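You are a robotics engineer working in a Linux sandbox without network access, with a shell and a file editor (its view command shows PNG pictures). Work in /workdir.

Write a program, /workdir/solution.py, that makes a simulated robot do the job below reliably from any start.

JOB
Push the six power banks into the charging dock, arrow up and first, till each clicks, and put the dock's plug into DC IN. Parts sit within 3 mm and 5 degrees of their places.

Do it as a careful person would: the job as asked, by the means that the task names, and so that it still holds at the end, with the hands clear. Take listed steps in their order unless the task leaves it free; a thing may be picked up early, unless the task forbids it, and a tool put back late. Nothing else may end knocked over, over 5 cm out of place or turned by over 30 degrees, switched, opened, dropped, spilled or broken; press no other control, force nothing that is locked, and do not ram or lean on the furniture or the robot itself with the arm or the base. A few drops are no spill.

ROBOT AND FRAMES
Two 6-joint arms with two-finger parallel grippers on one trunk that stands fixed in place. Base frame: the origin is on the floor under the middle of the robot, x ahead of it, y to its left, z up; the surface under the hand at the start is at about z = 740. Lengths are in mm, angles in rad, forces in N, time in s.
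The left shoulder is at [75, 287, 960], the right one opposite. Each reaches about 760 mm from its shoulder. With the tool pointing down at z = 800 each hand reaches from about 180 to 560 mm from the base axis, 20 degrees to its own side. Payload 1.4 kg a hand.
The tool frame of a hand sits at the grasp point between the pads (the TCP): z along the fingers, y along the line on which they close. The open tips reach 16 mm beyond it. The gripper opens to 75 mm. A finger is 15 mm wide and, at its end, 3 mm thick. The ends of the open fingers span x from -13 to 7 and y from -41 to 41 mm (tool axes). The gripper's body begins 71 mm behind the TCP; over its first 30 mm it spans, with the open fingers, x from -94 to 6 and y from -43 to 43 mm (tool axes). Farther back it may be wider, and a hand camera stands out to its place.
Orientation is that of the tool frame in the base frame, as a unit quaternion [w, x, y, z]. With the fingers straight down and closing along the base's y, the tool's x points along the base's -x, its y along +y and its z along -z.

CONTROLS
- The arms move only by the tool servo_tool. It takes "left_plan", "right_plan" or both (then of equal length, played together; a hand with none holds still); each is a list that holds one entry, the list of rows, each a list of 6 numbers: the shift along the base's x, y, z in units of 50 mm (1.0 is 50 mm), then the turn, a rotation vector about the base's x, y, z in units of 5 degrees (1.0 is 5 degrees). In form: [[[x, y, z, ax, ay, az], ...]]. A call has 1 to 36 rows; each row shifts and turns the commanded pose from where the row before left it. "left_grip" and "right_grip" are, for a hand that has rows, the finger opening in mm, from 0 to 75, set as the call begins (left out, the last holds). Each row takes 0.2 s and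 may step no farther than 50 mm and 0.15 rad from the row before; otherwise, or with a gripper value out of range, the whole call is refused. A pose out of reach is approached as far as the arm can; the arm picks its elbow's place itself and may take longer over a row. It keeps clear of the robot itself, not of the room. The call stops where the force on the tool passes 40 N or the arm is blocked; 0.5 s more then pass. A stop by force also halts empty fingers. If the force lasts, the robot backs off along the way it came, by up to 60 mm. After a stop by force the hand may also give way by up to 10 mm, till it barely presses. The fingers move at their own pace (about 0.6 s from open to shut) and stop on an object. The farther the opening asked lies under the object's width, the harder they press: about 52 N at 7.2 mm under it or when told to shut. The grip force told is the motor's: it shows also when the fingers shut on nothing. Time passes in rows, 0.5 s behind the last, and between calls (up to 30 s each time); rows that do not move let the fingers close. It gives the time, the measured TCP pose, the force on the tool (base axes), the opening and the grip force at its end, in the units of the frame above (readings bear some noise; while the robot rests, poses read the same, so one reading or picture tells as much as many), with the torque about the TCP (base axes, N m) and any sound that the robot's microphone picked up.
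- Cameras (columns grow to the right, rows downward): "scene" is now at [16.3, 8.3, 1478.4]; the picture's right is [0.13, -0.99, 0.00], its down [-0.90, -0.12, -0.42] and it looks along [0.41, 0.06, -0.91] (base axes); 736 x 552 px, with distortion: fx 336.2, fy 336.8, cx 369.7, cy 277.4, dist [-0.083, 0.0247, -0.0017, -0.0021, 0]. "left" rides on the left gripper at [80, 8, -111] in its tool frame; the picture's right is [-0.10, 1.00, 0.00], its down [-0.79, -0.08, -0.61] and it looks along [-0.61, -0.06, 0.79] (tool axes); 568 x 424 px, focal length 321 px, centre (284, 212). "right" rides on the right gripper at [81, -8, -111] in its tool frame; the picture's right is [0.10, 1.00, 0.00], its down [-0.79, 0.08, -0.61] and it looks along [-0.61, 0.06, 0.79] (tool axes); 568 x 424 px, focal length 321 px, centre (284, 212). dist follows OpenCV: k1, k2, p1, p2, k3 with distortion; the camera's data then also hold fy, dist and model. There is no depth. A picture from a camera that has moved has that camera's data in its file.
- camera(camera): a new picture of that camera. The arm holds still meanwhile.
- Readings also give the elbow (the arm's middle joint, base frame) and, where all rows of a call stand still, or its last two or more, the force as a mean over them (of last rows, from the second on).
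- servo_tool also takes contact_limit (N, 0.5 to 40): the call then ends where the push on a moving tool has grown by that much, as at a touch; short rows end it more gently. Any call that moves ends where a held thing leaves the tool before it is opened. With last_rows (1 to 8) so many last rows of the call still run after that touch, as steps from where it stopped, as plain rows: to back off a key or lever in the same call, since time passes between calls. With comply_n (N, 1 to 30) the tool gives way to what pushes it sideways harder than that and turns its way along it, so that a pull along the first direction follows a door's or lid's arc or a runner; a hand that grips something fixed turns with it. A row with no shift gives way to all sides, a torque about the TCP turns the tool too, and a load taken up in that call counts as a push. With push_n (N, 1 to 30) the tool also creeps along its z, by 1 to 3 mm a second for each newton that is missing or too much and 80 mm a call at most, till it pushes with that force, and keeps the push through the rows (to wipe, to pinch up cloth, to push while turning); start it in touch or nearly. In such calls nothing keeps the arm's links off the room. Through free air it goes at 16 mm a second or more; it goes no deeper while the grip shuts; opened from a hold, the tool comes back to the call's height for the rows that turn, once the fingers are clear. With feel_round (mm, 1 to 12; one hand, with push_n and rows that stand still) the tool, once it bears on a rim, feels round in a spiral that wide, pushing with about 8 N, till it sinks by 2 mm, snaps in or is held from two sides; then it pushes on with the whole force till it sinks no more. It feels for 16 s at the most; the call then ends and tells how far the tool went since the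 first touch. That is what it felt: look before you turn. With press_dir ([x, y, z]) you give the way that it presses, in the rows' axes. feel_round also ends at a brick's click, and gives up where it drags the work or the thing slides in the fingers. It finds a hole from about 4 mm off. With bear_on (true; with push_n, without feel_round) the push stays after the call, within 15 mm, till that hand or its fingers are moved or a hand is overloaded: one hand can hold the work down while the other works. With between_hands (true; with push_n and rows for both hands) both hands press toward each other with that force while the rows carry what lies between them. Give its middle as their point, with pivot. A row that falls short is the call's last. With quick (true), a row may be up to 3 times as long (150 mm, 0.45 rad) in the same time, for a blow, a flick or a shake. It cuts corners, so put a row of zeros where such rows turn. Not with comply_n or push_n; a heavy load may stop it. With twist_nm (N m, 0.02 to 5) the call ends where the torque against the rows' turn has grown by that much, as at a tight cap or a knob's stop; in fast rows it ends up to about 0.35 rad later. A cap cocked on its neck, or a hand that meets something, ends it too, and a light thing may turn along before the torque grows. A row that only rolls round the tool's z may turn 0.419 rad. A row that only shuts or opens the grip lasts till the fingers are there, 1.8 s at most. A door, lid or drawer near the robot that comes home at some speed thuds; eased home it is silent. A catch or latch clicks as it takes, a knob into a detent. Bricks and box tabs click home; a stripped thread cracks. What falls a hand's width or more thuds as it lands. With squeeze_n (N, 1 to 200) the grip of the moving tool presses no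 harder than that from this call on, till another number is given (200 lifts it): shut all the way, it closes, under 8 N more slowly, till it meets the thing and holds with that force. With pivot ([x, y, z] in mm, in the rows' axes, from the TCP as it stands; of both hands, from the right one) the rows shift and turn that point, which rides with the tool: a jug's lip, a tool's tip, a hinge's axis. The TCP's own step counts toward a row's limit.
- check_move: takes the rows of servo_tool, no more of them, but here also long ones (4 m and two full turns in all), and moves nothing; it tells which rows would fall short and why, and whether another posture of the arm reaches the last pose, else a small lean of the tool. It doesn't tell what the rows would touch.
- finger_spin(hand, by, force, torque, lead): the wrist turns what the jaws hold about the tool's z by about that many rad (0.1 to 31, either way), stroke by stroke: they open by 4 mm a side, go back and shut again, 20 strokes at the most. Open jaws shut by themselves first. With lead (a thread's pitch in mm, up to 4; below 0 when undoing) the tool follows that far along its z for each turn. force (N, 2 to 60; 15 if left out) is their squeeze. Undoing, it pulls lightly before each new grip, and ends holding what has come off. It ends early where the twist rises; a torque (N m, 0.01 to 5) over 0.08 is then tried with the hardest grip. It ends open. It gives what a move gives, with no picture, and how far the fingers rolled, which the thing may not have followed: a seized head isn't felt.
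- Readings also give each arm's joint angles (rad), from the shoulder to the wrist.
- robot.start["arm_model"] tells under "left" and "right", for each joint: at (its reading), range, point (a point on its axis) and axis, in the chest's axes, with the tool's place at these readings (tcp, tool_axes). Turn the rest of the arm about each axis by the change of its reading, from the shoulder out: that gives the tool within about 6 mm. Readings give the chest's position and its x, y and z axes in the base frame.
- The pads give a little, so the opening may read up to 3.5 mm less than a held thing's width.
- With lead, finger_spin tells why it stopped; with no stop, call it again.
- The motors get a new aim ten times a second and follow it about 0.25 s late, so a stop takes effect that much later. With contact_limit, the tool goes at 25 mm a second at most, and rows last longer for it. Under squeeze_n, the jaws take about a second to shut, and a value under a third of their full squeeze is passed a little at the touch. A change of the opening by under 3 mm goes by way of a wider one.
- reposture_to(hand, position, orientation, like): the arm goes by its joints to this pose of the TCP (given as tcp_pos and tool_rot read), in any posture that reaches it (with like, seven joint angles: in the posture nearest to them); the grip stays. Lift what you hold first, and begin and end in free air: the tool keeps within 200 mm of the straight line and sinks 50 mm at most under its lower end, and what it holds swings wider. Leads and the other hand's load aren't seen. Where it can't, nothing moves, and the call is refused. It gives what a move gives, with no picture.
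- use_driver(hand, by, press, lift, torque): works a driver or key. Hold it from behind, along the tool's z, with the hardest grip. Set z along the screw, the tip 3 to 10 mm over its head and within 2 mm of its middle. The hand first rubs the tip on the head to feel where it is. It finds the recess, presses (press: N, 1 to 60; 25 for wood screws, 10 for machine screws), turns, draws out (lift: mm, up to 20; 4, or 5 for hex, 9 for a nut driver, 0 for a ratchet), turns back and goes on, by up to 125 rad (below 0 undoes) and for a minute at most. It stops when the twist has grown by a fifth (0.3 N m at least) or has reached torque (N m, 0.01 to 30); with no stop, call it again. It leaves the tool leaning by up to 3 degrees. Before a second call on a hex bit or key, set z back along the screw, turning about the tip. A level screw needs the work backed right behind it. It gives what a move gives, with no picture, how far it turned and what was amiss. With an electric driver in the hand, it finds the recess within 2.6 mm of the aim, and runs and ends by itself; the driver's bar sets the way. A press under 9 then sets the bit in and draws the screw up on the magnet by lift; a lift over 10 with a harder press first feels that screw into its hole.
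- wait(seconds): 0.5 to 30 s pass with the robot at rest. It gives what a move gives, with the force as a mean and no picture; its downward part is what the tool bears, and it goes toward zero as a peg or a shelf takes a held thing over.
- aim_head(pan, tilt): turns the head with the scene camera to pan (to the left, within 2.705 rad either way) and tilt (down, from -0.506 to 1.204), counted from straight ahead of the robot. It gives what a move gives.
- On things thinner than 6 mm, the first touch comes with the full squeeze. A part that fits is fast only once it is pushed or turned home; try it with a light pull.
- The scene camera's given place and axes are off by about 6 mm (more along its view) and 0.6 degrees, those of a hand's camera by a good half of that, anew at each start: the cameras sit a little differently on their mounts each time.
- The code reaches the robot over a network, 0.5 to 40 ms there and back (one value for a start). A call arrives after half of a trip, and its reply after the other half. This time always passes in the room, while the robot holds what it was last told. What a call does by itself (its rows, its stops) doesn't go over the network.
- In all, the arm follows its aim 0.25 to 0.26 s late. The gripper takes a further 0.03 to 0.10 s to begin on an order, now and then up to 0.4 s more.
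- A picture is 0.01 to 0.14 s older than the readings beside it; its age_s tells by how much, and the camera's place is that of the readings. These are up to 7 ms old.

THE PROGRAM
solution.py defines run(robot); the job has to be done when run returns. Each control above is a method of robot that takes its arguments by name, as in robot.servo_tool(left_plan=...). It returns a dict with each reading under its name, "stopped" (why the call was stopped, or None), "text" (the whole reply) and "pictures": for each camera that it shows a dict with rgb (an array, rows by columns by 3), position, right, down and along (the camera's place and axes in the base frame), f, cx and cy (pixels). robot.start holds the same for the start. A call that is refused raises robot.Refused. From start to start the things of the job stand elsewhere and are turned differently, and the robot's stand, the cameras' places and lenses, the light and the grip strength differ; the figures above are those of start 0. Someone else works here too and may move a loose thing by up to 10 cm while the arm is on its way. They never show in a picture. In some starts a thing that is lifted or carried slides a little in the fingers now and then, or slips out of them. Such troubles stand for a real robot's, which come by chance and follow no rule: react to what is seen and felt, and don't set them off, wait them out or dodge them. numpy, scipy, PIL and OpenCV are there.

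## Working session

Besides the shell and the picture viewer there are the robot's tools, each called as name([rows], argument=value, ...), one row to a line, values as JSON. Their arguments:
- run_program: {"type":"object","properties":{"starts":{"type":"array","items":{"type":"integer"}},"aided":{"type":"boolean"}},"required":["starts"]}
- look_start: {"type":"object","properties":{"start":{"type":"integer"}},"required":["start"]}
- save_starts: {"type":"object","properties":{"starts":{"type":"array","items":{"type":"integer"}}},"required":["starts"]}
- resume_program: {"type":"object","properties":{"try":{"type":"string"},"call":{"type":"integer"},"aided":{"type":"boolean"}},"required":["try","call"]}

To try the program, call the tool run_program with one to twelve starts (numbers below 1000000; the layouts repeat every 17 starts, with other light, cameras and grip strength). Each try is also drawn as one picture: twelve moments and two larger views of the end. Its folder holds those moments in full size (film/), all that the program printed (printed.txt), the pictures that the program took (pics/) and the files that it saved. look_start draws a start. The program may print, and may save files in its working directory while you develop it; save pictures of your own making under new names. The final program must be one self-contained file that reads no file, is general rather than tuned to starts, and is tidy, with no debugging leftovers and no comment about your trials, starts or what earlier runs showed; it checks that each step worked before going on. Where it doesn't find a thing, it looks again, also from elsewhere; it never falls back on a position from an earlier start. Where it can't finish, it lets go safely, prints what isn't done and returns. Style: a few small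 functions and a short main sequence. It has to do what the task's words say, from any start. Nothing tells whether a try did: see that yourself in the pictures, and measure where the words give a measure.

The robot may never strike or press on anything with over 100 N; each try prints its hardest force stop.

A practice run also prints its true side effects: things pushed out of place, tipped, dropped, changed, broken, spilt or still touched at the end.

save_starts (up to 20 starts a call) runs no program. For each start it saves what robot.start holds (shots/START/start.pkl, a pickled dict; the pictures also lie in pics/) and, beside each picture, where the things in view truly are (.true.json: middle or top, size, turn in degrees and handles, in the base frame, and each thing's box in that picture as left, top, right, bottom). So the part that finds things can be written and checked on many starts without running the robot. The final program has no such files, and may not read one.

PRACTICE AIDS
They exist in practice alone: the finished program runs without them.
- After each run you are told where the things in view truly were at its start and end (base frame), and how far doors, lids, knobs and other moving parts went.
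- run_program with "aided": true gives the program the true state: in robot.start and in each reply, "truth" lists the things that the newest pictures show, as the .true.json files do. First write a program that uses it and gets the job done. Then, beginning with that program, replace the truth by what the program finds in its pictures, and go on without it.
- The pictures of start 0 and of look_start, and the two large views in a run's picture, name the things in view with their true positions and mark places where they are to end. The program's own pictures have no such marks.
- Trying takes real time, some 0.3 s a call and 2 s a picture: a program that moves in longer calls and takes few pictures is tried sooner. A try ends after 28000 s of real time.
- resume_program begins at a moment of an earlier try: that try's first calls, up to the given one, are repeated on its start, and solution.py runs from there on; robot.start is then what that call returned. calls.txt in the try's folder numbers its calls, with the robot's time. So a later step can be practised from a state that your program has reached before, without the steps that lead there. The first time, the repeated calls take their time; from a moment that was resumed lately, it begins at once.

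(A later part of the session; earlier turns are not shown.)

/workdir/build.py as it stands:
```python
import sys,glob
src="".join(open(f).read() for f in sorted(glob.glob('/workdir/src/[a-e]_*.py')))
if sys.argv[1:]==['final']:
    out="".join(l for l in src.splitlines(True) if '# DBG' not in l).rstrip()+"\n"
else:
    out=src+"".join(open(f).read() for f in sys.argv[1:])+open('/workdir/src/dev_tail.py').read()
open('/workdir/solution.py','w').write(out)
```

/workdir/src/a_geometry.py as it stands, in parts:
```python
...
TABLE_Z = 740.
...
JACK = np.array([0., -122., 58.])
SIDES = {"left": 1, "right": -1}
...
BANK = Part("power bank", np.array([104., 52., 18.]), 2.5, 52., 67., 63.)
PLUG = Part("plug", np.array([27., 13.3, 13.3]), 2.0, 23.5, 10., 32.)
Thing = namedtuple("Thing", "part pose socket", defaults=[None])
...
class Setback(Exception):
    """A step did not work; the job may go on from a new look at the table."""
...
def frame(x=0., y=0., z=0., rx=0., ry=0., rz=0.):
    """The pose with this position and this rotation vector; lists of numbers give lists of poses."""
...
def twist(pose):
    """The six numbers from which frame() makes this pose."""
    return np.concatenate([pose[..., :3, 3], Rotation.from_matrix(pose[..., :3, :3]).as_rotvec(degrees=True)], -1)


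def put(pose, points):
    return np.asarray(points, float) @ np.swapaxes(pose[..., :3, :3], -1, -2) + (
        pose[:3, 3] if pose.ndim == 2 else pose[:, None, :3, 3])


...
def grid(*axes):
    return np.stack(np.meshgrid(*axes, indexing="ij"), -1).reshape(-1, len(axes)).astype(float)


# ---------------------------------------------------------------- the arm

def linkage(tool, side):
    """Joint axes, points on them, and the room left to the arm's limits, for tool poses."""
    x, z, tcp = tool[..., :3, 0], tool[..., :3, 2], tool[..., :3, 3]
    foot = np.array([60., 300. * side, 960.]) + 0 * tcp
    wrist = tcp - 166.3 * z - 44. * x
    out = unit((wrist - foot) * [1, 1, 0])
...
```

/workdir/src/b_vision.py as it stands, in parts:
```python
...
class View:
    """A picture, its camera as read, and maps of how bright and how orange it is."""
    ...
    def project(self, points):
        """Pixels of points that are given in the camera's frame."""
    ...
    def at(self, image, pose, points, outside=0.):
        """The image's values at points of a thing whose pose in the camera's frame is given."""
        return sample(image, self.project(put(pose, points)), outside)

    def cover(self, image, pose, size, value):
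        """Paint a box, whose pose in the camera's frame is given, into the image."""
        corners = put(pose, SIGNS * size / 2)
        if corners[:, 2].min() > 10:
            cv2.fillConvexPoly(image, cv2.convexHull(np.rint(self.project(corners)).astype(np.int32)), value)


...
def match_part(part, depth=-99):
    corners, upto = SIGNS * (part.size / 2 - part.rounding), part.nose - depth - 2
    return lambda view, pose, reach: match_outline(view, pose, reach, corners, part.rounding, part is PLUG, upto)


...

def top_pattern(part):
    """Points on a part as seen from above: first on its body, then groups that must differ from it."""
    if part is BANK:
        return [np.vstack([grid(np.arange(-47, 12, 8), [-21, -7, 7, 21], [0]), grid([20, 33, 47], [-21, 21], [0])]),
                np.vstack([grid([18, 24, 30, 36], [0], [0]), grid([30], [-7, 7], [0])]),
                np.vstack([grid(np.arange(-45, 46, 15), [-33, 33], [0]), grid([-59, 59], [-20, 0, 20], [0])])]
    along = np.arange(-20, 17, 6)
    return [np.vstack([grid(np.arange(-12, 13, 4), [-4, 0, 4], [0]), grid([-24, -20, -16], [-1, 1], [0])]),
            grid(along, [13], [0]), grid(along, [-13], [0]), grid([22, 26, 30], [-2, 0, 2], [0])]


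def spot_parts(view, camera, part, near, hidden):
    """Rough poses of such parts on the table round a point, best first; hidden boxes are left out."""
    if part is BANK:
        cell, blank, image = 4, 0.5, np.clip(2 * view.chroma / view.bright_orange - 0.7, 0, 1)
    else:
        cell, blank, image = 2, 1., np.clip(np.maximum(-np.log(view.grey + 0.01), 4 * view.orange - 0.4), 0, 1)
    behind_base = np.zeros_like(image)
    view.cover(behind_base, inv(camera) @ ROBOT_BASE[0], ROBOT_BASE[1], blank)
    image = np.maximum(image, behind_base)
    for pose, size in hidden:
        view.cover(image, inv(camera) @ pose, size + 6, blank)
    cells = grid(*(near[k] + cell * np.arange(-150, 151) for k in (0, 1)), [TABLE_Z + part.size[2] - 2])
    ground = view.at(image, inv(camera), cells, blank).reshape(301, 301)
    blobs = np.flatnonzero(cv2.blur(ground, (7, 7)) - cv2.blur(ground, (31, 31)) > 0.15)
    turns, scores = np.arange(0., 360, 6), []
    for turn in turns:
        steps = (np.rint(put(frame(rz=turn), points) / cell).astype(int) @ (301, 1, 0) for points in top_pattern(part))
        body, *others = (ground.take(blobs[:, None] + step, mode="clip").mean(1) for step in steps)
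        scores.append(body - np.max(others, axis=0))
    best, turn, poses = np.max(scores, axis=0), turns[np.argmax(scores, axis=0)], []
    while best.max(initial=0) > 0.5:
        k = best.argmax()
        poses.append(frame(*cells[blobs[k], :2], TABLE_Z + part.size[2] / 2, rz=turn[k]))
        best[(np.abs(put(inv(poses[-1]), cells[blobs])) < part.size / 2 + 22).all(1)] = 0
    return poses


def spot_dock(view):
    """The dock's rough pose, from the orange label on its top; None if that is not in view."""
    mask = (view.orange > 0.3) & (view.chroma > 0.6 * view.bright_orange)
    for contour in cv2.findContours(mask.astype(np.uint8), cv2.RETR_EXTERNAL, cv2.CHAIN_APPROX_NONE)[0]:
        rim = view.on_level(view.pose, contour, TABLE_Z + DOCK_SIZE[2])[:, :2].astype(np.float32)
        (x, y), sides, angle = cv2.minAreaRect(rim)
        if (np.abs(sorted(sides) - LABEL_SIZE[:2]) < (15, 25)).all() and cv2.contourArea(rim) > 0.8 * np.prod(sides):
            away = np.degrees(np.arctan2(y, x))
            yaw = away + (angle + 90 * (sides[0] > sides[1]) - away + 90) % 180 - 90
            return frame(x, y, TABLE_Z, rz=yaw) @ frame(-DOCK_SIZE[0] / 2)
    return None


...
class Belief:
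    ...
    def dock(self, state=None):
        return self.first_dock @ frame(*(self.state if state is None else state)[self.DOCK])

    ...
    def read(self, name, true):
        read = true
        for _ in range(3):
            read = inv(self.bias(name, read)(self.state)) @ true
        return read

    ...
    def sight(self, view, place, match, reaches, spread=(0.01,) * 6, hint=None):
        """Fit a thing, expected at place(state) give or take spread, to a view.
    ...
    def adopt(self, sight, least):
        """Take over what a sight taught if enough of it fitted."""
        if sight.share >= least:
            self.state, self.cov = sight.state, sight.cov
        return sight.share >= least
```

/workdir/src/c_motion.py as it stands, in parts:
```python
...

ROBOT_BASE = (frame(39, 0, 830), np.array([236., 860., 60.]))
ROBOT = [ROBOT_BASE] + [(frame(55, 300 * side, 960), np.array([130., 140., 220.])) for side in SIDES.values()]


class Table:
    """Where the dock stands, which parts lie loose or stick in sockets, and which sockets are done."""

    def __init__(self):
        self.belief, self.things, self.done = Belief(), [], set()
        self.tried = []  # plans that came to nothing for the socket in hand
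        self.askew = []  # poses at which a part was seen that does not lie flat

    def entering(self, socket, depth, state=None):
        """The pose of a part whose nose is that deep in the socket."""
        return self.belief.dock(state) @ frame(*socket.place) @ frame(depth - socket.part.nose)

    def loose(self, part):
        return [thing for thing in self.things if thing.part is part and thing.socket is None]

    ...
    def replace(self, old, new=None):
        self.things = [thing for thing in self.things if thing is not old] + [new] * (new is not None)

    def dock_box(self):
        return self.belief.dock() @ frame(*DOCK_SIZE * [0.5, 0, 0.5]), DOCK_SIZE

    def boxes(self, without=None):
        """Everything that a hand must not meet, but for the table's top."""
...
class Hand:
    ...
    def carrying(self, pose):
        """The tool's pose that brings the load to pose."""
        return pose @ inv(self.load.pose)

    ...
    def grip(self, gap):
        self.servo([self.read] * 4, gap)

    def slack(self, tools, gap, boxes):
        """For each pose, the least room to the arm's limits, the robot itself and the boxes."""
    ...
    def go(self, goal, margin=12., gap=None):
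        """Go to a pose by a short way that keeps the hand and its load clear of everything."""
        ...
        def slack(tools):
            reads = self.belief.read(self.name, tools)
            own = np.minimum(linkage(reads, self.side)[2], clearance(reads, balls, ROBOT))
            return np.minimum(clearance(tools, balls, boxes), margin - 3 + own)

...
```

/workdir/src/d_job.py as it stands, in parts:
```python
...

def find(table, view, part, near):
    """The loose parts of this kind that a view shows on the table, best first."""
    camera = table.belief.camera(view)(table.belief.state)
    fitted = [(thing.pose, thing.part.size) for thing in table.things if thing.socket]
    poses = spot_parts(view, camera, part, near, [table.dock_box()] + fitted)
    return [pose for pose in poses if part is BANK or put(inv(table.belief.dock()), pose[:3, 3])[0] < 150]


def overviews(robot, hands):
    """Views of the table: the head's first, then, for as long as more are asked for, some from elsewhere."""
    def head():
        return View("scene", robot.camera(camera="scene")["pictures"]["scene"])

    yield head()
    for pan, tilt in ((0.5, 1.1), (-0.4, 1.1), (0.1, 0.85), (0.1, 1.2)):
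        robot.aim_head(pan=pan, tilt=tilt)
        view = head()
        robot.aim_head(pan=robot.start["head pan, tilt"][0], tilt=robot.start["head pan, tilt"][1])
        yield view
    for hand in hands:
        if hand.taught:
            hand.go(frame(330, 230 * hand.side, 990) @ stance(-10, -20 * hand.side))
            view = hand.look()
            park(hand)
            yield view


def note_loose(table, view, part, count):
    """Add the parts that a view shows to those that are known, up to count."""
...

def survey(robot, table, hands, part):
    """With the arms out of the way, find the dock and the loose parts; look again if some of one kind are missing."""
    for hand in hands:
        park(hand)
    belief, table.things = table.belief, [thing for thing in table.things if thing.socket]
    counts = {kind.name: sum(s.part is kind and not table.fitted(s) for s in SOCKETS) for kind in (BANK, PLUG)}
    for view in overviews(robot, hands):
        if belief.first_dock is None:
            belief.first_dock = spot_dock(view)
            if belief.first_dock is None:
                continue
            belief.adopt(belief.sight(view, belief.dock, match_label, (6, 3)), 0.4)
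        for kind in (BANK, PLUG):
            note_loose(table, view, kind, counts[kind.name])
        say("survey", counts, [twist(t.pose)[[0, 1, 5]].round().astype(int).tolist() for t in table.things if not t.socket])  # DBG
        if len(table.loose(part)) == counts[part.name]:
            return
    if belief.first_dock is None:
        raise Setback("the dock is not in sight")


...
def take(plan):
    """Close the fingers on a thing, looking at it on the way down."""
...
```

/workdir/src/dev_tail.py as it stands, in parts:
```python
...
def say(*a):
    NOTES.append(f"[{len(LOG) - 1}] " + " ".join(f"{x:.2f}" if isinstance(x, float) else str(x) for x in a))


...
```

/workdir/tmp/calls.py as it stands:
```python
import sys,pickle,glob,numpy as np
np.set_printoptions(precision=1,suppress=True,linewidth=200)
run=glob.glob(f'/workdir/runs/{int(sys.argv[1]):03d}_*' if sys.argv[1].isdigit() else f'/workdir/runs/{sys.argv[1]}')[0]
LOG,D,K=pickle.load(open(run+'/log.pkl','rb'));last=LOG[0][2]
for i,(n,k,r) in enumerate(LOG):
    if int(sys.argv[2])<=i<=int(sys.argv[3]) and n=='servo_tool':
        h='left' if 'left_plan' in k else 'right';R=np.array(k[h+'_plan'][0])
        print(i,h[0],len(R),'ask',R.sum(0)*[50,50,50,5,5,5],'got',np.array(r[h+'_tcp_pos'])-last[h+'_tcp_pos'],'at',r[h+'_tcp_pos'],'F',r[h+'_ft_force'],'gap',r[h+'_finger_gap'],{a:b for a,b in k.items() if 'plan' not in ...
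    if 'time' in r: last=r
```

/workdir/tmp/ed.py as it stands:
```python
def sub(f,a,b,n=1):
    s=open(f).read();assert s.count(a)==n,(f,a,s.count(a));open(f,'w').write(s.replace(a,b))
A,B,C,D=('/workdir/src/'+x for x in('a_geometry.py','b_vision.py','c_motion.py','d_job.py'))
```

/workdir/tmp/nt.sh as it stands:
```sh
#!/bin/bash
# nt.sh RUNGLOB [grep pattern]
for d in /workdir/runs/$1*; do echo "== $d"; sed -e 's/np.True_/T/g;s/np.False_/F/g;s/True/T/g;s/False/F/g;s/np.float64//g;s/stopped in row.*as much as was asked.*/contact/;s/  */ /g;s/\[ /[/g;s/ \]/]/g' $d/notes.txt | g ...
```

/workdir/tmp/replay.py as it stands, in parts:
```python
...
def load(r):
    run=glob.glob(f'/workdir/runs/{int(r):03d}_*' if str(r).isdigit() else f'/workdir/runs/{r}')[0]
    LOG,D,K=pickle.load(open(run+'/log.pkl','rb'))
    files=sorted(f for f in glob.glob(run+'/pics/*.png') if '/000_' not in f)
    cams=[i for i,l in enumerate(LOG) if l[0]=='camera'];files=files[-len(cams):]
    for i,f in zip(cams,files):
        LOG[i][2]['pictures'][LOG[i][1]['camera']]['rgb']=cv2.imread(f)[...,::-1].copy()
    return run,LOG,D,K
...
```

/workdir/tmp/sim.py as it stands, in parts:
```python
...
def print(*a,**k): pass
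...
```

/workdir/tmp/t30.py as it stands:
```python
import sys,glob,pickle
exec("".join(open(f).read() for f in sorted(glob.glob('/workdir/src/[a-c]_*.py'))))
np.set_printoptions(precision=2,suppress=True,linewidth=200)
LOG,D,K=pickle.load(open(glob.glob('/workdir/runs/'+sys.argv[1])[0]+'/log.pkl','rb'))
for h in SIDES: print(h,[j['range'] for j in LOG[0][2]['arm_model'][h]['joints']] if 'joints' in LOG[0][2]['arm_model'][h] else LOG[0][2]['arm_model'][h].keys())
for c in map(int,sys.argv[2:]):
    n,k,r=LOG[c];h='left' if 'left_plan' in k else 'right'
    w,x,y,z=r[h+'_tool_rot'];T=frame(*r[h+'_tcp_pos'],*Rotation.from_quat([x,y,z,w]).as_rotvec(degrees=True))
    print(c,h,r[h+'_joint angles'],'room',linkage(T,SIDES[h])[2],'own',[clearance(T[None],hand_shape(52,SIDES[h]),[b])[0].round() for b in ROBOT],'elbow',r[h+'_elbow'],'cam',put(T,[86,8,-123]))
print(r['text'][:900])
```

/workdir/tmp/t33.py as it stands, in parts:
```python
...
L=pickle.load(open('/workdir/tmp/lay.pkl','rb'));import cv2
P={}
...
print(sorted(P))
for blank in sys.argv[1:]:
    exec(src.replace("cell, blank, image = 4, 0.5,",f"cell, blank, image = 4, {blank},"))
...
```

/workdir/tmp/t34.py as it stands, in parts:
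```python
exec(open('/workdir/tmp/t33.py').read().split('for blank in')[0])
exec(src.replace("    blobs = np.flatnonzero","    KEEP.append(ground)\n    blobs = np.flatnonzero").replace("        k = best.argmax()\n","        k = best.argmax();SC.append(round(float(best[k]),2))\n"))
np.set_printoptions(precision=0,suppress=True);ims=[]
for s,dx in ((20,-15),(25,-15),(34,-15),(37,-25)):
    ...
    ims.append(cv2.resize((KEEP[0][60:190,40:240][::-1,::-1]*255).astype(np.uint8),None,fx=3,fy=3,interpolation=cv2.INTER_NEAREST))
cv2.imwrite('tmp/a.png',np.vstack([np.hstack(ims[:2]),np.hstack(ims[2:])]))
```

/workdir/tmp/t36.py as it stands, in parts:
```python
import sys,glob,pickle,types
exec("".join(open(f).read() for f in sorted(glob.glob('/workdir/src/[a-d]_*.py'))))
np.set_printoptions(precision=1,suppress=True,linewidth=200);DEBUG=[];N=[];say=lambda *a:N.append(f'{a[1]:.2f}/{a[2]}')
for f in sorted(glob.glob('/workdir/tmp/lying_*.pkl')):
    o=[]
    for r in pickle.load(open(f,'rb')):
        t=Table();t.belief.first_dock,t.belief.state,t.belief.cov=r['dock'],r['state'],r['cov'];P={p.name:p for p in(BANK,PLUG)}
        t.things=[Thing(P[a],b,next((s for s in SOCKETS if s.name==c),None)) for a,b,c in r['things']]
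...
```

```bash
cd /workdir && python - <<'E'
exec(open('tmp/ed.py').read())
s=open(B).read();i=s.index('def top_pattern(');j=s.index('def spot_dock(')
s=s[:i]+'''def top_pattern(part):
    """Points on a part as seen from above, and what a hidden one counts as: its body, then what must differ."""
    if part is BANK:
        body = np.vstack([grid(np.arange(-47, 12, 8), [-21, -7, 7, 21], [0]), grid([20, 33, 47], [-21, 21], [0])])
        arrow = np.vstack([grid([18, 24, 30, 36], [0], [0]), grid([30], [-7, 7], [0])])
        round_it = np.vstack([grid(np.arange(-45, 46, 15), [-33, 33], [0]), grid([-59, 59], [-20, 0, 20], [0])])
        return [(body, 0.5), (arrow, 0.5), (round_it, 0.5)]
    body = np.vstack([grid(np.arange(-12, 13, 4), [-4, 0, 4], [0]), grid([-24, -20, -16], [-1, 1], [0])])
    sides = [(grid(np.arange(-20, 17, 6), [y], [0]), 1.) for y in (13, -13)]
    return [(body, 0.), *sides, (grid([22, 26, 30], [-2, 0, 2], [0]), 0.)]


def ground_map(view, camera, part, near, hidden):
    """Cells of a square round a point, and how much each has the part's colour; not a number where hidden."""
    if part is BANK:
        cell, image = 4, np.clip(2 * view.chroma / view.bright_orange - 0.7, 0, 1)
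    else:
        cell, image = 2, np.clip(np.maximum(-np.log(view.grey + 0.01), 4 * view.orange - 0.4), 0, 1)
    shown = image.copy()
    view.cover(shown, inv(camera) @ ROBOT_BASE[0], ROBOT_BASE[1], np.nan)
    shown = np.where((image > 0.5) & (part is BANK), image, shown)
    for pose, size in hidden:
        view.cover(shown, inv(camera) @ pose, size + 6, np.nan)
    cells = grid(*(near[k] + cell * np.arange(-150, 151) for k in (0, 1)), [near[2]])
    return cells, view.at(shown, inv(camera), cells, np.nan).reshape(301, 301)


def spot_parts(cells, ground, part):
    """Rough poses of such parts that lie flat in a ground map, best first."""
    cell, known = norm(cells[1] - cells[0]), np.nan_to_num(ground)
    blobs = np.flatnonzero(cv2.blur(known, (7, 7)) - cv2.blur(known, (31, 31)) > 0.15)
    turns, scores = np.arange(0., 360, 6), []
    groups = [(points, np.nan_to_num(ground, nan=blank)) for points, blank in top_pattern(part)]
    for turn in turns:
        means = []
        for points, values in groups:
            steps = np.rint(put(frame(rz=turn), points) / cell).astype(int) @ (301, 1, 0)
            means.append(values.take(blobs[:, None] + steps, mode="clip").mean(1))
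        scores.append(means[0] - np.max(means[1:], axis=0))
    best, turn, poses = np.max(scores, axis=0), turns[np.argmax(scores, axis=0)], []
    while best.max(initial=0) > 0.5:
        k = best.argmax()
        poses.append(frame(*cells[blobs[k], :2], TABLE_Z + part.size[2] / 2, rz=turn[k]))
        best[(np.abs(put(inv(poses[-1]), cells[blobs])) < part.size / 2 + 22).all(1)] = 0
    return poses


def spot_patches(cells, ground):
    """Rough poses of patches in a ground map that could be a bank, or what shows of one."""
    solid = cv2.morphologyEx((ground > 0.6).astype(np.uint8), cv2.MORPH_OPEN, np.ones((3, 3)))
    count, labels = cv2.connectedComponents(solid)
    poses = []
    for patch in sorted((cells[labels.ravel() == k, :2] for k in range(1, count)), key=len, reverse=True):
        if 50 < len(patch) < 500:
            _, sides, angle = cv2.minAreaRect(patch.astype(np.float32))
            poses.append(frame(*patch.mean(0), TABLE_Z + BANK.size[2] / 2, rz=angle + 90 * (sides[1] > sides[0])))
    return poses


'''+s[j:]
open(B,'w').write(s)
sub(C,'''ROBOT_BASE = (frame(39, 0, 830), np.array([236., 860., 60.]))
ROBOT = [ROBOT_BASE] + [(frame(55, 300 * side, 960), np.array([130., 140., 220.])) for side in SIDES.values()]


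class Table:''','''class Table:''')
sub(A,'''# ---------------------------------------------------------------- the arm

''','''# ---------------------------------------------------------------- the arm

ROBOT_BASE = (frame(39, 0, 830), np.array([236., 860., 60.]))
ROBOT = [ROBOT_BASE] + [(frame(55, 300 * side, 960), np.array([130., 140., 220.])) for side in SIDES.values()]


''')
s=open(D).read();i=s.index('def find(');j=s.index('def overviews(')
s=s[:i]+'''def find(table, view, part, near):
    """The loose parts of this kind that a view shows on the table, best first."""
    camera = table.belief.camera(view)(table.belief.state)
    hidden = [table.dock_box()] + [(thing.pose, thing.part.size) for thing in table.things if thing.socket]
    poses = spot_parts(*ground_map(view, camera, part, (*near[:2], TABLE_Z + part.size[2] - 2), hidden), part)
    return [pose for pose in poses if part is BANK or put(inv(table.belief.dock()), pose[:3, 3])[0] < 150]


'''+s[j:]
open(D,'w').write(s)
sub(D,'''def survey(robot, table, hands, part):''','''def note_askew(table, view, count):
    """Take orange patches that nothing known accounts for as banks that lean on something, up to count."""
    camera = table.belief.camera(view)(table.belief.state)
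    patches = spot_patches(*ground_map(view, camera, BANK, (400, 50, TABLE_Z + 28), table.boxes()[1:]))
    say("patches", [twist(pose)[[0, 1, 5]].round() for pose in patches])  # DBG
    for pose in patches[:count - len(table.loose(BANK))]:
        table.things.append(Thing(BANK, pose))
        table.askew.append(pose)


def survey(robot, table, hands, part):''')
sub(D,'''    if belief.first_dock is None:
        raise Setback("the dock is not in sight")
''','''    if belief.first_dock is None:
        raise Setback("the dock is not in sight")
    if part is BANK and hands[0].taught:
        note_askew(table, next(overviews(robot, hands)), counts[BANK.name])
''')
E
sed -i 's/^for blank in sys.argv\[1:\]:/for blank in ["x"]:/' tmp/t33.py
cat >> tmp/t33.py <<'E'
for dx in (0,):
    o=[]
    for s in sorted(P):
        k=s%17;v=View('scene',P[s]);t=Table();b=t.belief;b.first_dock=spot_dock(v);b.adopt(b.sight(v,b.dock,match_label,(6,3)),.4);G=b.dock()@inv(L[k]['D'])
        ps=find(t,v,PLUG,put(b.dock(),JACK));note_loose(t,v,BANK,6);note_askew(t,v,9)
        o.append((s,[(int(norm((G@L[k]['plug']-q)[:2,3])),int(twist(inv(L[k]['plug'])@q)[5])) for q in ps],len(t.askew)))
    print(o)
E
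python tmp/t33.py; python tmp/t36.py
```

```text
[6, 10, 13, 18, 19, 20, 21, 22, 23, 24, 25, 26, 34, 35, 37, 39, 51, 56]
x 0 6 6 6 6 6 6 6 6 6 6 6 6 6 6 6 6 6 6
x -15 6 6 6 6 6 6 6 6 6 6 6 6 6 6 6 6 6 6
x -25 6 6 6 6 6 6 6 6 6 6 6 6 6 6 6 6 6 6
[(6, [(7, -3), (454, 26)], 0), (10, [(7, -2), (431, 27)], 0), (13, [(11, 6), (415, 29)], 0), (18, [(6, -10), (42, 175), (364, 61), (132, -178)], 0), (19, [(6, -8), (425, 8), (409, 177), (433, 153)], 0), (20, [(9, 0)], 0), (21, [(328, 100), (4, -1), (342, -86)], 0), (22, [(4, -3)], 0), (23, [(7, 1), (456, 26)], 0), (24, [(9, 1), (415, 31)], 0), (25, [(7, 4)], 0), (26, [(10, 3), (492, 20)], 0), (34, [(6, 0), (395, 23)], 0), (35, [(7, -4), (364, 61), (271, -53)], 0), (37, [(8, 0)], 0), (39, [(4, -3)], 0), (51, [(7, 0), (396, 23)], 0), (56, [(5, -3), (408, -172)], 0)]
ng_021_start19.pkl ['42:0.00/0 old False new None']
ng_021_start35.pkl ['18:0.83/0 old False new [-2.1 -1.3  1.5]', '25:0.68/0 old False new [-3.5 -2.5  1.6]', '47:0.94/0 old False new [ 0.3 -0.  -0. ]', '56:0.87/0 old False new [ 0.4  0.  -0.2]']
ng_021_start56.pkl ['51:0.00/0 old False new None']
```

```bash
cd /workdir && cat > tmp/t38.py <<'E'
exec(open('/workdir/tmp/t33.py').read().split('for blank in')[0])
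np.set_printoptions(precision=0,suppress=True);ims=[]
for d in sys.argv[1:]:
    src="".join(open(f).read() for f in sorted(glob.glob(f'/workdir/{d}/[a-d]_*.py')))
    exec(src.replace("        k = best.argmax()\n","        k = best.argmax();SC.append(round(float(best[k]),2))\n"));o=[]
    for s in sorted(P):
        SC=[];k=s%17;v=View('scene',P[s]);t=Table();b=t.belief;b.first_dock=spot_dock(v);b.adopt(b.sight(v,b.dock,match_label,(6,3)),.4);G=b.dock()@inv(L[k]['D'])
        ps=find(t,v,PLUG,put(b.dock(),JACK));o.append(f"{s}:"+",".join(f"{norm((G@L[k]['plug']-q)[:2,3]):.0f}" for q in ps)+str(SC[:3]))
        if d=='src' and s in(21,18,35,19):
            im=P[s]['rgb'][...,::-1].copy()
            for q in ps: cv2.circle(im,tuple(v.project(put(inv(b.camera(v)(b.state)),q[:3,3])).astype(int)),12,(0,255,0),1)
            ims.append(cv2.resize(im[100:480,100:700],None,fx=1,fy=1))
    print(d,' '.join(o))
cv2.imwrite('tmp/a.png',np.vstack([np.hstack(ims[:2]),np.hstack(ims[2:])]))
E
python tmp/t38.py tmp/src_bak3 src
```

```text
[6, 10, 13, 18, 19, 20, 21, 22, 23, 24, 25, 26, 34, 35, 37, 39, 51, 56]Traceback (most recent call last):
  File "/workdir/tmp/t38.py", line 2, in <module>
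    np.set_printoptions(precision=0,suppress=True);ims=[]
    ^^
NameError: name 'np' is not defined. Did you mean: 'p'?
```

View /workdir/tmp/a.png

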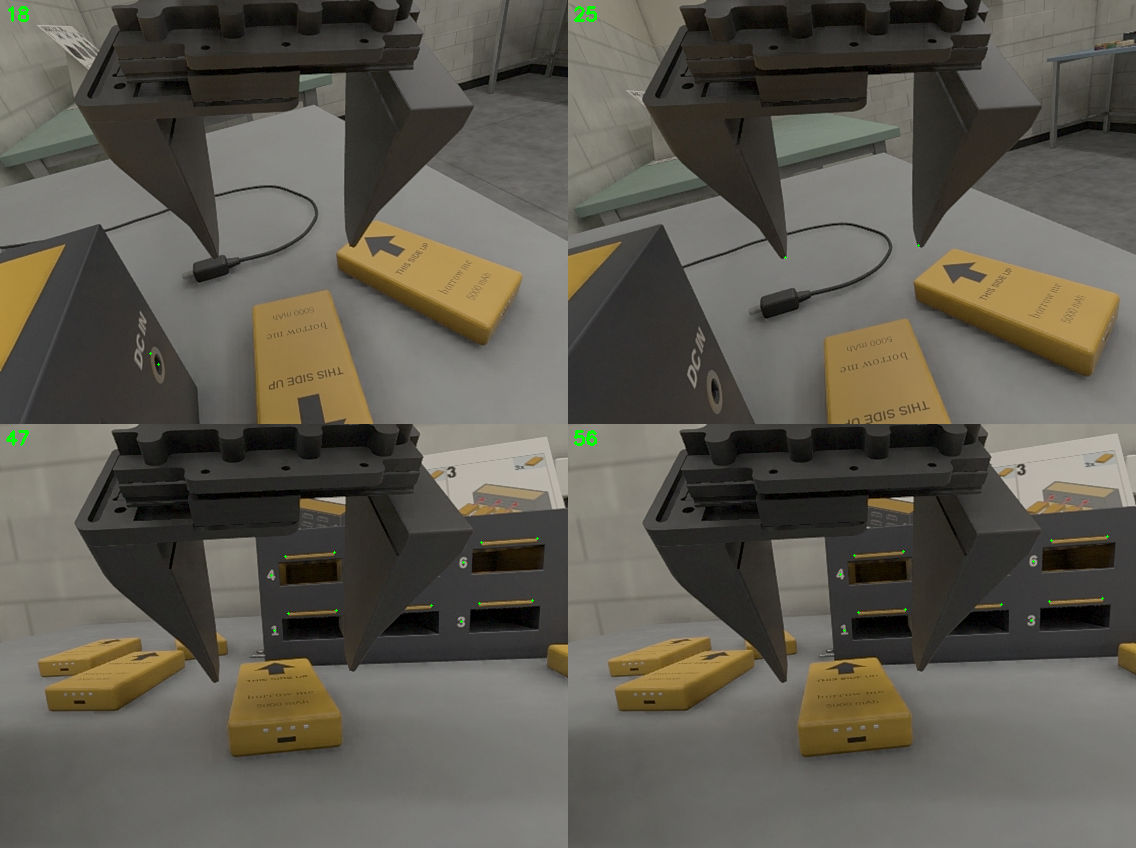

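```bash
cd /workdir && sed -i '2i import numpy as np' tmp/t38.py && python tmp/t38.py tmp/src_bak3 src
```

```text
[6, 10, 13, 18, 19, 20, 21, 22, 23, 24, 25, 26, 34, 35, 37, 39, 51, 56]
tmp/src_bak3 6:7,454[0.75, 0.6] 10:7,432[0.8, 0.63, 0.61] 13:12,415[0.73, 0.55] 18:6,42,364,132[0.79, 0.53, 0.53] 19:7,425,410,434[0.73, 0.71, 0.64] 20:10[0.77] 21:5,335[0.73, 0.65, 0.63] 22:4[0.69, 0.59] 23:7,456[0.81, 0.64] 24:10,415[0.71, 0.62, 0.6] 25:8[0.77, 0.64, 0.61] 26:11,492[0.74, 0.61, 0.55] 34:7,395[0.74, 0.74, 0.59] 35:7,365,272[0.76, 0.52, 0.52] 37:8[0.76] 39:4[0.67, 0.58] 51:8,397[0.74, 0.62, 0.59] 56:5,408[0.74, 0.55, 0.55]
src 6:7,454[0.75, 0.6] 10:7,432[0.8, 0.63, 0.61] 13:12,415[0.73, 0.55] 18:6,42,364,132[0.79, 0.53, 0.53] 19:7,425,410,434[0.73, 0.71, 0.64] 20:10[0.77] 21:329,5,343[0.82, 0.73, 0.63] 22:4[0.69, 0.59] 23:7,456[0.81, 0.64] 24:10,415[0.71, 0.62, 0.61] 25:8[0.77, 0.64, 0.61] 26:11,492[0.74, 0.61, 0.55] 34:7,395[0.74, 0.74, 0.59] 35:7,365,272[0.76, 0.52, 0.52] 37:8[0.76] 39:4[0.67, 0.58] 51:8,397[0.74, 0.62, 0.59] 56:5,408[0.74, 0.55, 0.55]
```

View /workdir/tmp/a.png

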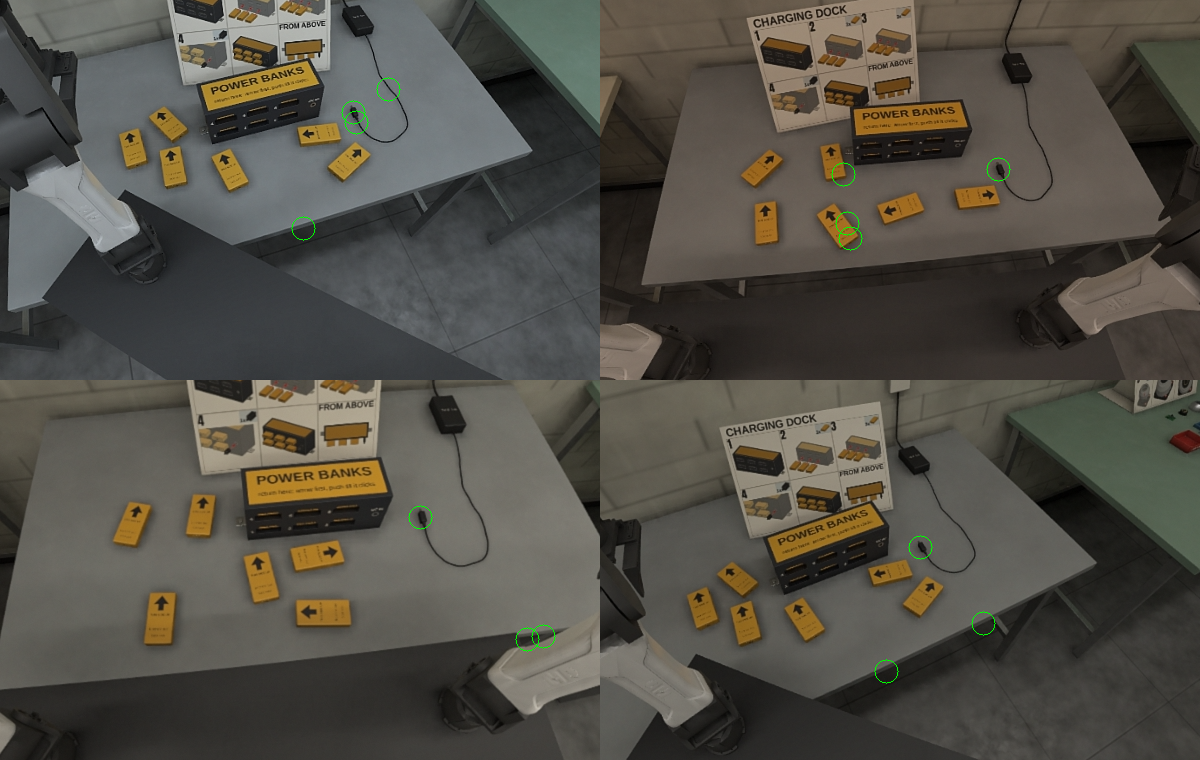

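```bash
cd /workdir && cat > tmp/t39.py <<'E'
exec(open('/workdir/tmp/t33.py').read().split('for blank in')[0])
exec(src.replace("        k = best.argmax()\n","        k = best.argmax();SC.append(round(float(best[k]),2))\n"))
for s in sorted(P):
    SC=[];k=s%17;v=View('scene',P[s]);t=Table();b=t.belief;b.first_dock=spot_dock(v);b.adopt(b.sight(v,b.dock,match_label,(6,3)),.4);G=b.dock()@inv(L[k]['D'])
    J=put(b.dock(),JACK);ps=spot_parts(*ground_map(v,b.camera(v)(b.state),PLUG,(*J[:2],751),[t.dock_box()]),PLUG);o=[]
    for q,sc in zip(ps,SC):
        if put(inv(b.dock()),q[:3,3])[0]>150: continue
        si=b.sight(v,lambda state:q,match_part(PLUG),(3,2),(10,10,.5,.1,.1,6))
        o.append(('T' if norm((G@L[k]['plug']-q)[:2,3])<20 else 'f')+f" {sc} sh{si.share:.2f} d{norm(q[:2,3]-J[:2]):.0f}")
    print(s,' | '.join(o))
print([int(norm(put(L[k]['D'],JACK)[:2]-L[k]['plug'][:2,3])) for k in L])
E
python tmp/t39.py
```

```text
[6, 10, 13, 18, 19, 20, 21, 22, 23, 24, 25, 26, 34, 35, 37, 39, 51, 56]
6 T 0.75 sh0.83 d150 | f 0.6 sh0.00 d339
10 T 0.8 sh1.00 d138 | f 0.59 sh0.00 d293
13 T 0.73 sh0.67 d99 | f 0.55 sh0.00 d337
18 T 0.79 sh1.00 d115 | f 0.53 sh0.00 d315 | f 0.52 sh0.00 d121 | f 0.51 sh0.00 d243
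19 T 0.73 sh1.00 d123 | f 0.71 sh0.00 d340 | f 0.64 sh0.00 d298 | f 0.52 sh0.00 d357
20 T 0.77 sh0.75 d120
21 f 0.81 sh0.37 d381 | T 0.73 sh0.87 d120 | f 0.62 sh0.75 d404
22 T 0.69 sh0.87 d108
23 T 0.81 sh0.83 d151 | f 0.64 sh0.00 d341
24 T 0.71 sh0.83 d108 | f 0.62 sh0.00 d309
25 T 0.77 sh0.75 d136
26 T 0.75 sh0.75 d157 | f 0.61 sh0.00 d339
34 T 0.74 sh0.62 d107 | f 0.59 sh0.00 d313
35 T 0.76 sh0.83 d115 | f 0.52 sh0.00 d315 | f 0.51 sh0.00 d314
37 T 0.76 sh0.75 d120
39 T 0.67 sh0.00 d110
51 T 0.74 sh1.00 d106 | f 0.59 sh0.00 d315
56 T 0.74 sh0.87 d108 | f 0.55 sh0.00 d297
[104, 116, 123, 123, 122, 111, 147, 109, 141, 161, 138, 171, 162, 97, 161, 107, 164]
```

```bash
cd /workdir && python - <<'E'
exec(open('tmp/ed.py').read())
sub(D,"""    return [pose for pose in poses if part is BANK or put(inv(table.belief.dock()), pose[:3, 3])[0] < 150]
""","""    places = [put(inv(table.belief.dock()), pose[:3, 3]) - JACK for pose in poses]
    return [pose for pose, place in zip(poses, places) if part is BANK or (place[0] < 150 and norm(place) < 310)]
""")
E
cat > tmp/dev5.py <<'E'


# dev only: let things fall on purpose to practise the recovery
DROPS = {"slot 2": "other", "slot 4": "front", "slot 6": "front", "DC IN": "front"}
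R2 = np.random.default_rng()


def dropping(step):
    def wrapped(hand, socket):
        kind, table = DROPS.pop(socket.name, None), hand.table
        if kind is None:
            return step(hand, socket)
        pose = table.entering(socket, -R2.uniform(6, 30))
        if kind == "other":
            here = hand.pose() @ hand.load.pose
            poses = [frame(*(t.pose - here)[:2, 3] + R2.normal(size=2) * 22, 20) @ here for t in table.loose(BANK) for _ in range(4)]
            poses = [p for p in poses if hand.slack(hand.carrying(p[None]), 65, table.boxes())[0] > 5]
            pose = poses[0] if poses else pose
        hand.go(hand.carrying(pose))
        say("INJECT", kind, twist(pose).round())
        part, hand.load = hand.load.part, None
        hand.grip(part.size[1] + 15)
        raise Setback("dropped on purpose")
    return wrapped


enter, plug_in = dropping(enter), dropping(plug_in)
E
python build.py tmp/dev5.py && python -c "import solution"
```

```text
(no output)
```

run_program(starts=[28,29,31,32])

```text
start 28: the program ran to its end; ended at 2760 s after 1124 calls; force stops 0; side effects: none; picture: runs/022_start28/film.png
truly, at the start (base frame, mm): rental power bank middle [538.0, 130.0, 749.0], turned -120.0 degrees; rental power bank middle [591.0, 255.0, 749.0], turned -115.0 degrees; rental power bank middle [285.0, 61.0, 749.0], turned -82.0 degrees; rental power bank middle [394.0, 272.0, 749.0], turned -130.0 degrees; rental power bank middle [363.0, -92.0, 749.0], turned -5.0 degrees; rental power bank middle [309.0, -294.0, 749.0], turned -172.0 degrees; dock plug middle [466.0, -394.0, 747.0], turned -97.0 degrees; dock cord middle [476.0, -462.0, 743.0]
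truly, at the end (base frame, mm): rental power bank middle [471.0, 0.0, 774.0], turned -90.0 degrees; rental power bank middle [591.0, 255.0, 749.0], turned -115.0 degrees; rental power bank middle [285.0, 61.0, 749.0], turned -82.0 degrees; rental power bank middle [394.0, 272.0, 749.0], turned -130.0 degrees; rental power bank middle [307.0, -281.0, 767.0], turned -5.0 degrees; rental power bank middle [309.0, -294.0, 749.0], turned -172.0 degrees; dock plug middle [445.0, -222.0, 799.0], turned -89.0 degrees
advance: dropped on purpose
advance: the right arm falls short of its way
advance: the right arm falls short of its way
advance: the right arm falls short of its way
advance: the right arm falls short of its way
advance: the right arm falls short of its way
advance: the right arm falls short of its way
advance: the right arm falls short of its way
advance: the right arm falls short of its way
advance: the right arm falls short of its way
advance: the right arm falls short of its way
advance: the right arm falls short of its way
advance: the right arm falls short of its way
advance: the right arm falls short of its way
advance: the right arm falls short of its way
advance: the right arm falls short of its way
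advance: the right arm falls short of its way
advance: the right arm falls short of its way
advance: the right arm falls short of its way
advance: the right arm falls short of its way
advance: the right arm falls short of its way
advance: the right arm falls short of its way
advance: the right arm falls short of its way
advance: the right arm falls short of its way
advance: the right arm falls short of its way
advance: the right arm falls short of its way
advance: the right arm falls short of its way
advance: the right arm falls short of its way
advance: the right arm falls short of its way
advance: the right arm falls short of its way
advance: the right arm falls short of its way
advance: the right arm falls short of its way
advance: the right arm falls short of its way
advance: the right arm falls short of its way
advance: the right arm falls short of its way
advance: the right arm falls short of its way
advance: the right arm falls short of its way
advance: the right arm falls short of its way
advance: the right arm falls short of its way
advance: the right arm falls short of its way
advance: the right arm falls short of its way
advance: the right arm falls short of its way
advance: the right arm falls short of its way
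advance: the right arm falls short of its way
advance: the right arm falls short of its way
advance: the right arm falls short of its way
advance: the right arm falls short of its way
advance: the right arm falls short of its way
advance: the right arm falls short of its way
advance: the right arm falls short of its way
advance: dropped on purpose
Not done: slot 2, slot 3, slot 4, slot 5, slot 6

start 29: the program ran to its end; ended at 1395 s after 512 calls; force stops 0; side effects: none; picture: runs/022_start29/film.png
truly, at the start (base frame, mm): rental power bank middle [470.0, 187.0, 749.0], turned -102.0 degrees; rental power bank middle [474.0, 344.0, 749.0], turned -86.0 degrees; rental power bank middle [297.0, 105.0, 749.0], turned -72.0 degrees; rental power bank middle [300.0, 249.0, 749.0], turned -90.0 degrees; rental power bank middle [352.0, -31.0, 749.0], turned -30.0 degrees; rental power bank middle [345.0, -236.0, 749.0], turned -153.0 degrees; dock plug middle [428.0, -329.0, 747.0], turned -84.0 degrees; dock cord middle [467.0, -417.0, 743.0]
truly, at the end (base frame, mm): rental power bank middle [471.0, 50.0, 822.0], turned -90.0 degrees; rental power bank middle [471.0, -106.0, 774.0], turned -90.0 degrees; rental power bank middle [471.0, -28.0, 822.0], turned -90.0 degrees; rental power bank middle [471.0, -106.0, 822.0], turned -90.0 degrees; rental power bank middle [471.0, 50.0, 774.0], turned -90.0 degrees; rental power bank middle [471.0, -28.0, 774.0], turned -90.0 degrees; dock plug middle [445.0, -172.0, 799.0], turned -90.0 degrees; dock cord middle [487.0, -323.0, 753.0]
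advance: the power bank is no longer where it was
advance: dropped on purpose
advance: dropped on purpose
advance: the power bank is no longer where it was
advance: the power bank is no longer where it was
advance: the power bank is no longer where it was
advance: the power bank is no longer where it was
advance: the left arm falls short of its way
advance: the left arm falls short of its way
advance: the left arm falls short of its way
advance: the left arm falls short of its way
advance: dropped on purpose
advance: dropped on purpose
advance: the plug is no longer where it was
advance: the fingers don't get down round the plug
advance: the fingers don't get down round the plug
advance: the plug is no longer where it was
All six power banks and the plug have clicked home.

start 31: the program ran to its end; ended at 1316 s after 469 calls; force stops 0; side effects: none; picture: runs/022_start31/film.png
truly, at the start (base frame, mm): rental power bank middle [550.0, 187.0, 749.0], turned -98.0 degrees; rental power bank middle [643.0, 306.0, 749.0], turned -95.0 degrees; rental power bank middle [339.0, 102.0, 749.0], turned -104.0 degrees; rental power bank middle [353.0, 321.0, 749.0], turned -72.0 degrees; rental power bank middle [402.0, -37.0, 749.0], turned -11.0 degrees; rental power bank middle [404.0, -199.0, 749.0], turned 170.0 degrees; dock plug middle [479.0, -332.0, 747.0], turned -91.0 degrees; dock cord middle [517.0, -413.0, 743.0]
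truly, at the end (base frame, mm): rental power bank middle [521.0, 50.0, 774.0], turned -90.0 degrees; rental power bank middle [521.0, -106.0, 822.0], turned -90.0 degrees; rental power bank middle [521.0, -28.0, 822.0], turned -90.0 degrees; rental power bank middle [521.0, 50.0, 822.0], turned -90.0 degrees; rental power bank middle [521.0, -106.0, 774.0], turned -90.0 degrees; rental power bank middle [521.0, -28.0, 774.0], turned -90.0 degrees; dock plug middle [495.0, -172.0, 799.0], turned -90.0 degrees
advance: dropped on purpose
advance: dropped on purpose
advance: the power bank does not lie flat
advance: the power bank is no longer where it was
advance: the power bank is no longer where it was
advance: the power bank is no longer where it was
advance: the power bank does not lie flat
advance: the power bank is no longer where it was
advance: the power bank is no longer where it was
advance: the power bank is no longer where it was
advance: the power bank is no longer where it was
advance: the power bank is no longer where it was
advance: the power bank does not lie flat
advance: the power bank is no longer where it was
advance: the power bank is no longer where it was
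advance: the power bank is no longer where it was
advance: the power bank is no longer where it was
advance: the power bank is no longer where it was
advance: the power bank is no longer where it was
advance: the left arm falls short of its way
advance: dropped on purpose
advance: dropped on purpose
advance: the plug is no longer where it was
advance: the plug is no longer where it was
advance: the plug is no longer where it was
All six power banks and the plug have clicked home.

start 32: the program ran to its end; ended at 1897 s after 696 calls; force stops 0; side effects: none; picture: runs/022_start32/film.png
truly, at the start (base frame, mm): rental power bank middle [511.0, 183.0, 749.0], turned -68.0 degrees; rental power bank middle [567.0, 300.0, 749.0], turned -135.0 degrees; rental power bank middle [345.0, 96.0, 749.0], turned -42.0 degrees; rental power bank middle [372.0, 243.0, 749.0], turned -127.0 degrees; rental power bank middle [378.0, -37.0, 749.0], turned -25.0 degrees; rental power bank middle [366.0, -170.0, 749.0], turned 166.0 degrees; dock plug middle [461.0, -280.0, 747.0], turned -93.0 degrees; dock cord middle [476.0, -391.0, 743.0]
truly, at the end (base frame, mm): rental power bank middle [471.0, -28.0, 774.0], turned -90.0 degrees; rental power bank middle [471.0, 50.0, 822.0], turned -90.0 degrees; rental power bank middle [471.0, -106.0, 774.0], turned -90.0 degrees; rental power bank middle [376.0, -109.0, 771.0], turned -90.0 degrees; rental power bank middle [471.0, 50.0, 774.0], turned -90.0 degrees; rental power bank middle [471.0, -28.0, 822.0], turned -90.0 degrees; dock plug middle [436.0, -165.0, 747.0], turned -73.0 degrees; dock cord middle [481.0, -338.0, 743.0]
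advance: dropped on purpose
advance: the power bank is no longer where it was
advance: the power bank is no longer where it was
advance: the power bank is no longer where it was
advance: the power bank has left the fingers
advance: dropped on purpose
advance: the power bank is no longer where it was
advance: the power bank does not lie flat
advance: the power bank does not lie flat
advance: the power bank does not lie flat
advance: the left arm falls short of its way
advance: the power bank does not lie flat
advance: the power bank does not lie flat
advance: the power bank does not lie flat
advance: the power bank does not lie flat
advance: the power bank has left the fingers
advance: the power bank does not lie flat
advance: the power bank is no longer where it was
advance: the power bank is no longer where it was
advance: the power bank is no longer where it was
advance: the power bank is no longer where it was
advance: the power bank is no longer where it was
advance: the power bank is no longer where it was
advance: the power bank has left the fingers
advance: dropped on purpose
advance: the power bank is no longer where it was
advance: dropped on purpose
advance: no plug is in sight
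advance: no plug is in sight
advance: no plug is in sight
advance: no plug is in sight
advance: no plug is in sight
advance: no plug is in sight
advance: no plug is in sight
advance: no plug is in sight
advance: no plug is in sight
Not done: slot 6, DC IN
```

```bash
cd /workdir; tmp/nt.sh 022_start28 'INJ|SETB|PLAN|lying|patch|touch|dragged|STOP' 150 | sed -n 5,16p; tmp/nt.sh 022_start28 'survey' 170 | sed -n 5,6p; grep -n "falls short" runs/022_start28/notes.txt | head -2
```

```text
[37] PLAN slot 2 right 10.95 [367. -86. 87.] grasp [-35. 0. 3. 0. -42. 0.] F
[39] lying 0.82 1 [1.36 -1.34 0.05 0. -0.05 -0.23]
[41] lying 0.96 1 [0.69 -0.05 0.37 -0.04 0.17 -0.05]
[47] INJECT other [312. -278. 802. 0. 1. 86.]
[48] SETBACK advance dropped on purpose 
[69] SETBACK advance the right arm falls short of its way 
[90] SETBACK advance the right arm falls short of its way 
[111] SETBACK advance the right arm falls short of its way 
[132] SETBACK advance the right arm falls short of its way 
[153] SETBACK advance the right arm falls short of its way 
[174] SETBACK advance the right arm falls short of its way 
[195] SETBACK advance the right arm falls short of its way 
[53] survey {'power bank': 5, 'plug': 1} [[391, 279, -38], [286, 66, 10], [322, -284, 86], [590, 267, -23], [472, -386, -6]]
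[56] survey {'power bank': 5, 'plug': 1} [[391, 279, -38], [286, 66, 10], [322, -284, 86], [590, 267, -23], [472, -386, -6]]
33:[69] SETBACK advance the right arm falls short of its way 
40:[90] SETBACK advance the right arm falls short of its way 
```

```bash
cd /workdir && python tmp/calls.py 022_start28 64 70 | cut -c1-200; python tmp/t30.py 022_start28 69 | sed -n '3p;12,13p' | cut -c1-300; python - <<'E'
import pickle
LOG,D,K=pickle.load(open('/workdir/runs/022_start28/log.pkl','rb'))
print([l for l in LOG[69][2]['text'].split('\n') if 'reach' in l or 'row' in l])
E
for s in 29 31 32; do tmp/nt.sh 022_start$s 'INJ|SETB|PLAN|patch|touch|dragged|STOP.*[nd];' 105 | sed 's/SETBACK advance the/!/;s/power bank/b/;s/grasp/g/;s/PLAN slot//' > tmp/o$s.txt; done; sed -n '5,45p' tmp/o29.txt
```

```text
66 l 15 ask [ 154.8 -297.   -30.4   -2.1    8.8  -60. ] got [ 154.3 -297.8  -29.5] at [330.5, 222.0, 990.7] F [-3.3, 1.5, -1.0] gap 74.9 {}  t 129.3
68 l 15 ask [-154.1  297.6   29.2    0.5  -10.2   59.5] got [-152.1  299.2   28.5] at [178.4, 521.2, 1019.2] F [-0.8, -2.4, -2.3] gap 74.9 {'left_grip': 75.0}  t 133.3
69 r 24 ask [160.4 273.3 -29.2  -9.   10.6  59.5] got [153.5 243.  -24.7] at [314.9, -268.7, 999.6] F [3.6, 0.6, 1.7] gap 75.0 {}  t 140.4
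70 l 2 ask [-0. -0.  0. -0. -0.  0.] got [0. 0. 0.] at [178.5, 521.3, 1019.3] F [0.0, -1.0, -1.7] gap 74.9 {}  t 141.3
69 right [0.206, 0.234, 0.0, 1.525, 1.529, 1.644, -0.213] room 0.4985741919188597 own [np.float64(186.0), np.float64(478.0), np.float64(130.0)] elbow [141.0, -282.5, 1218.1] cam [ 249.42 -283.58 1134.06]
left_elbow: [81.7, 330.9, 1222.7]
right_tcp_pos: [314.9, -268.7, 999.6]
['right hand out of reach, approached as far as the arm can: row 22 (row 22: joint 4 at its end (1 is at the shoulder); short by 15.0 mm and 0.087 rad)']
[46]  2 right 10.95 [339. -249. -64.] g [-35. 0. 3. 0. -42. 0.] F
[56] INJECT other [390. -39. 775. 0. 0. -1.]
[57] SETBACK advance dropped on purpose 
[62]  2 left 9.45 [388. -42. -1.] g [-35. 0. 3. 0. -42. 0.] F
[86]  3 left 10.95 [478. 336. 5.] g [-35. 0. 3. 0. -42. 0.] F
[110]  4 left 11.75 [523. 257. -7.] g [-40. 0. 3. 0. -32. 0.] F
[120] INJECT front [385. 41. 823. -0. 0. -1.]
[121] SETBACK advance dropped on purpose 
[126]  4 left 6 [344. 42. -177.] g [-40. 0. 3. 49. -0. 173.] [324. 12. 24.]
[128] ! b is no longer where it was 
[133]  4 right 6 [344. 42. -176.] g [-28. 0. 3. 49. -0. 173.] [323. -23. -51.]
[135] ! b is no longer where it was 
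[140]  4 right 3.15 [344. 42. -177.] g [-35. 0. 3. 54. -0. 172.] [323. -23. -51.]
[142] ! b is no longer where it was 
[147]  4 left 0.76 [344. 42. -177.] g [-28. 0. 2. 44. -0. 175.] [323. -23. 49.]
[149] ! b is no longer where it was 
[154]  4 left 5.30 [301. 244. -0.] g [30. 0. 2. 0. -28. 0.] [323. -58. 24.]
[184] ! left arm falls short of its way 
[202] ! left arm falls short of its way 
[220] ! left arm falls short of its way 
[238] ! left arm falls short of its way 
[262] patches [array([390., -65., 90.])]
[262]  4 right -10.74 [390. -65. 90.] drag [2. 0. 15. 0. 0. 0.] [355. -100. 90.]
[264] touch [0.56 -1.17 9.86 0.06 -179.72 0.16]
[265] dragged [13.39 -20.37 8.52 -1.21 177.99 -6.73] [1.3, 2.1, 8.7]
[269]  4 right 0.29 [374. -73. 90.] g [-40. 0. 7. -8. -28. 2.] F
[292]  5 left 6 [296. 99. 17.] g [30. 0. 2. 0. -28. 0.] [367. 152. -1.]
[309]  5 left 11.05 [363. 153. -0.] g [-40. 0. 2. 0. -25. 0.] F
[333]  6 left 6 [284. -73. 17.] g [-10. 0. 1. 16. -0. 179.] [323. -57. 24.]
[351]  6 right 9.65 [326. -59. 24.] g [-10. 0. 3. 0. -32. 0.] F
[361] INJECT front [388. -115. 823. 0. 0. -1.]
[362] SETBACK advance dropped on purpose 
[367]  6 left 9.65 [358. -103. -2.] g [-10. 0. 3. 0. -32. 0.] F
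[387]  6 left 8.75 [445. -116. -1.] g [-40. 0. 3. 0. -32. 0.] F
[399] PLAN DC IN right 12.17 [414. -340. 11.] g [-6. 0. 5. 0. -38. 0.] F
[409] INJECT front [408. -182. 799. 0. 0. -1.]
[410] SETBACK advance dropped on purpose 
[415] PLAN DC IN right 1.03 [417. -185. -157.] g [-3. 0. 5. 65. -0. 168.] [321. -128. -51.]
[417] ! plug is no longer where it was 
[422] PLAN DC IN right 27.41 [417. -185. -157.] drag [2. -2. 12. -17. 14. -79.] [371. -166. -157.]
[424] touch [-0.69 1.32 8.1 -106.33 -126.8 22.41]
```

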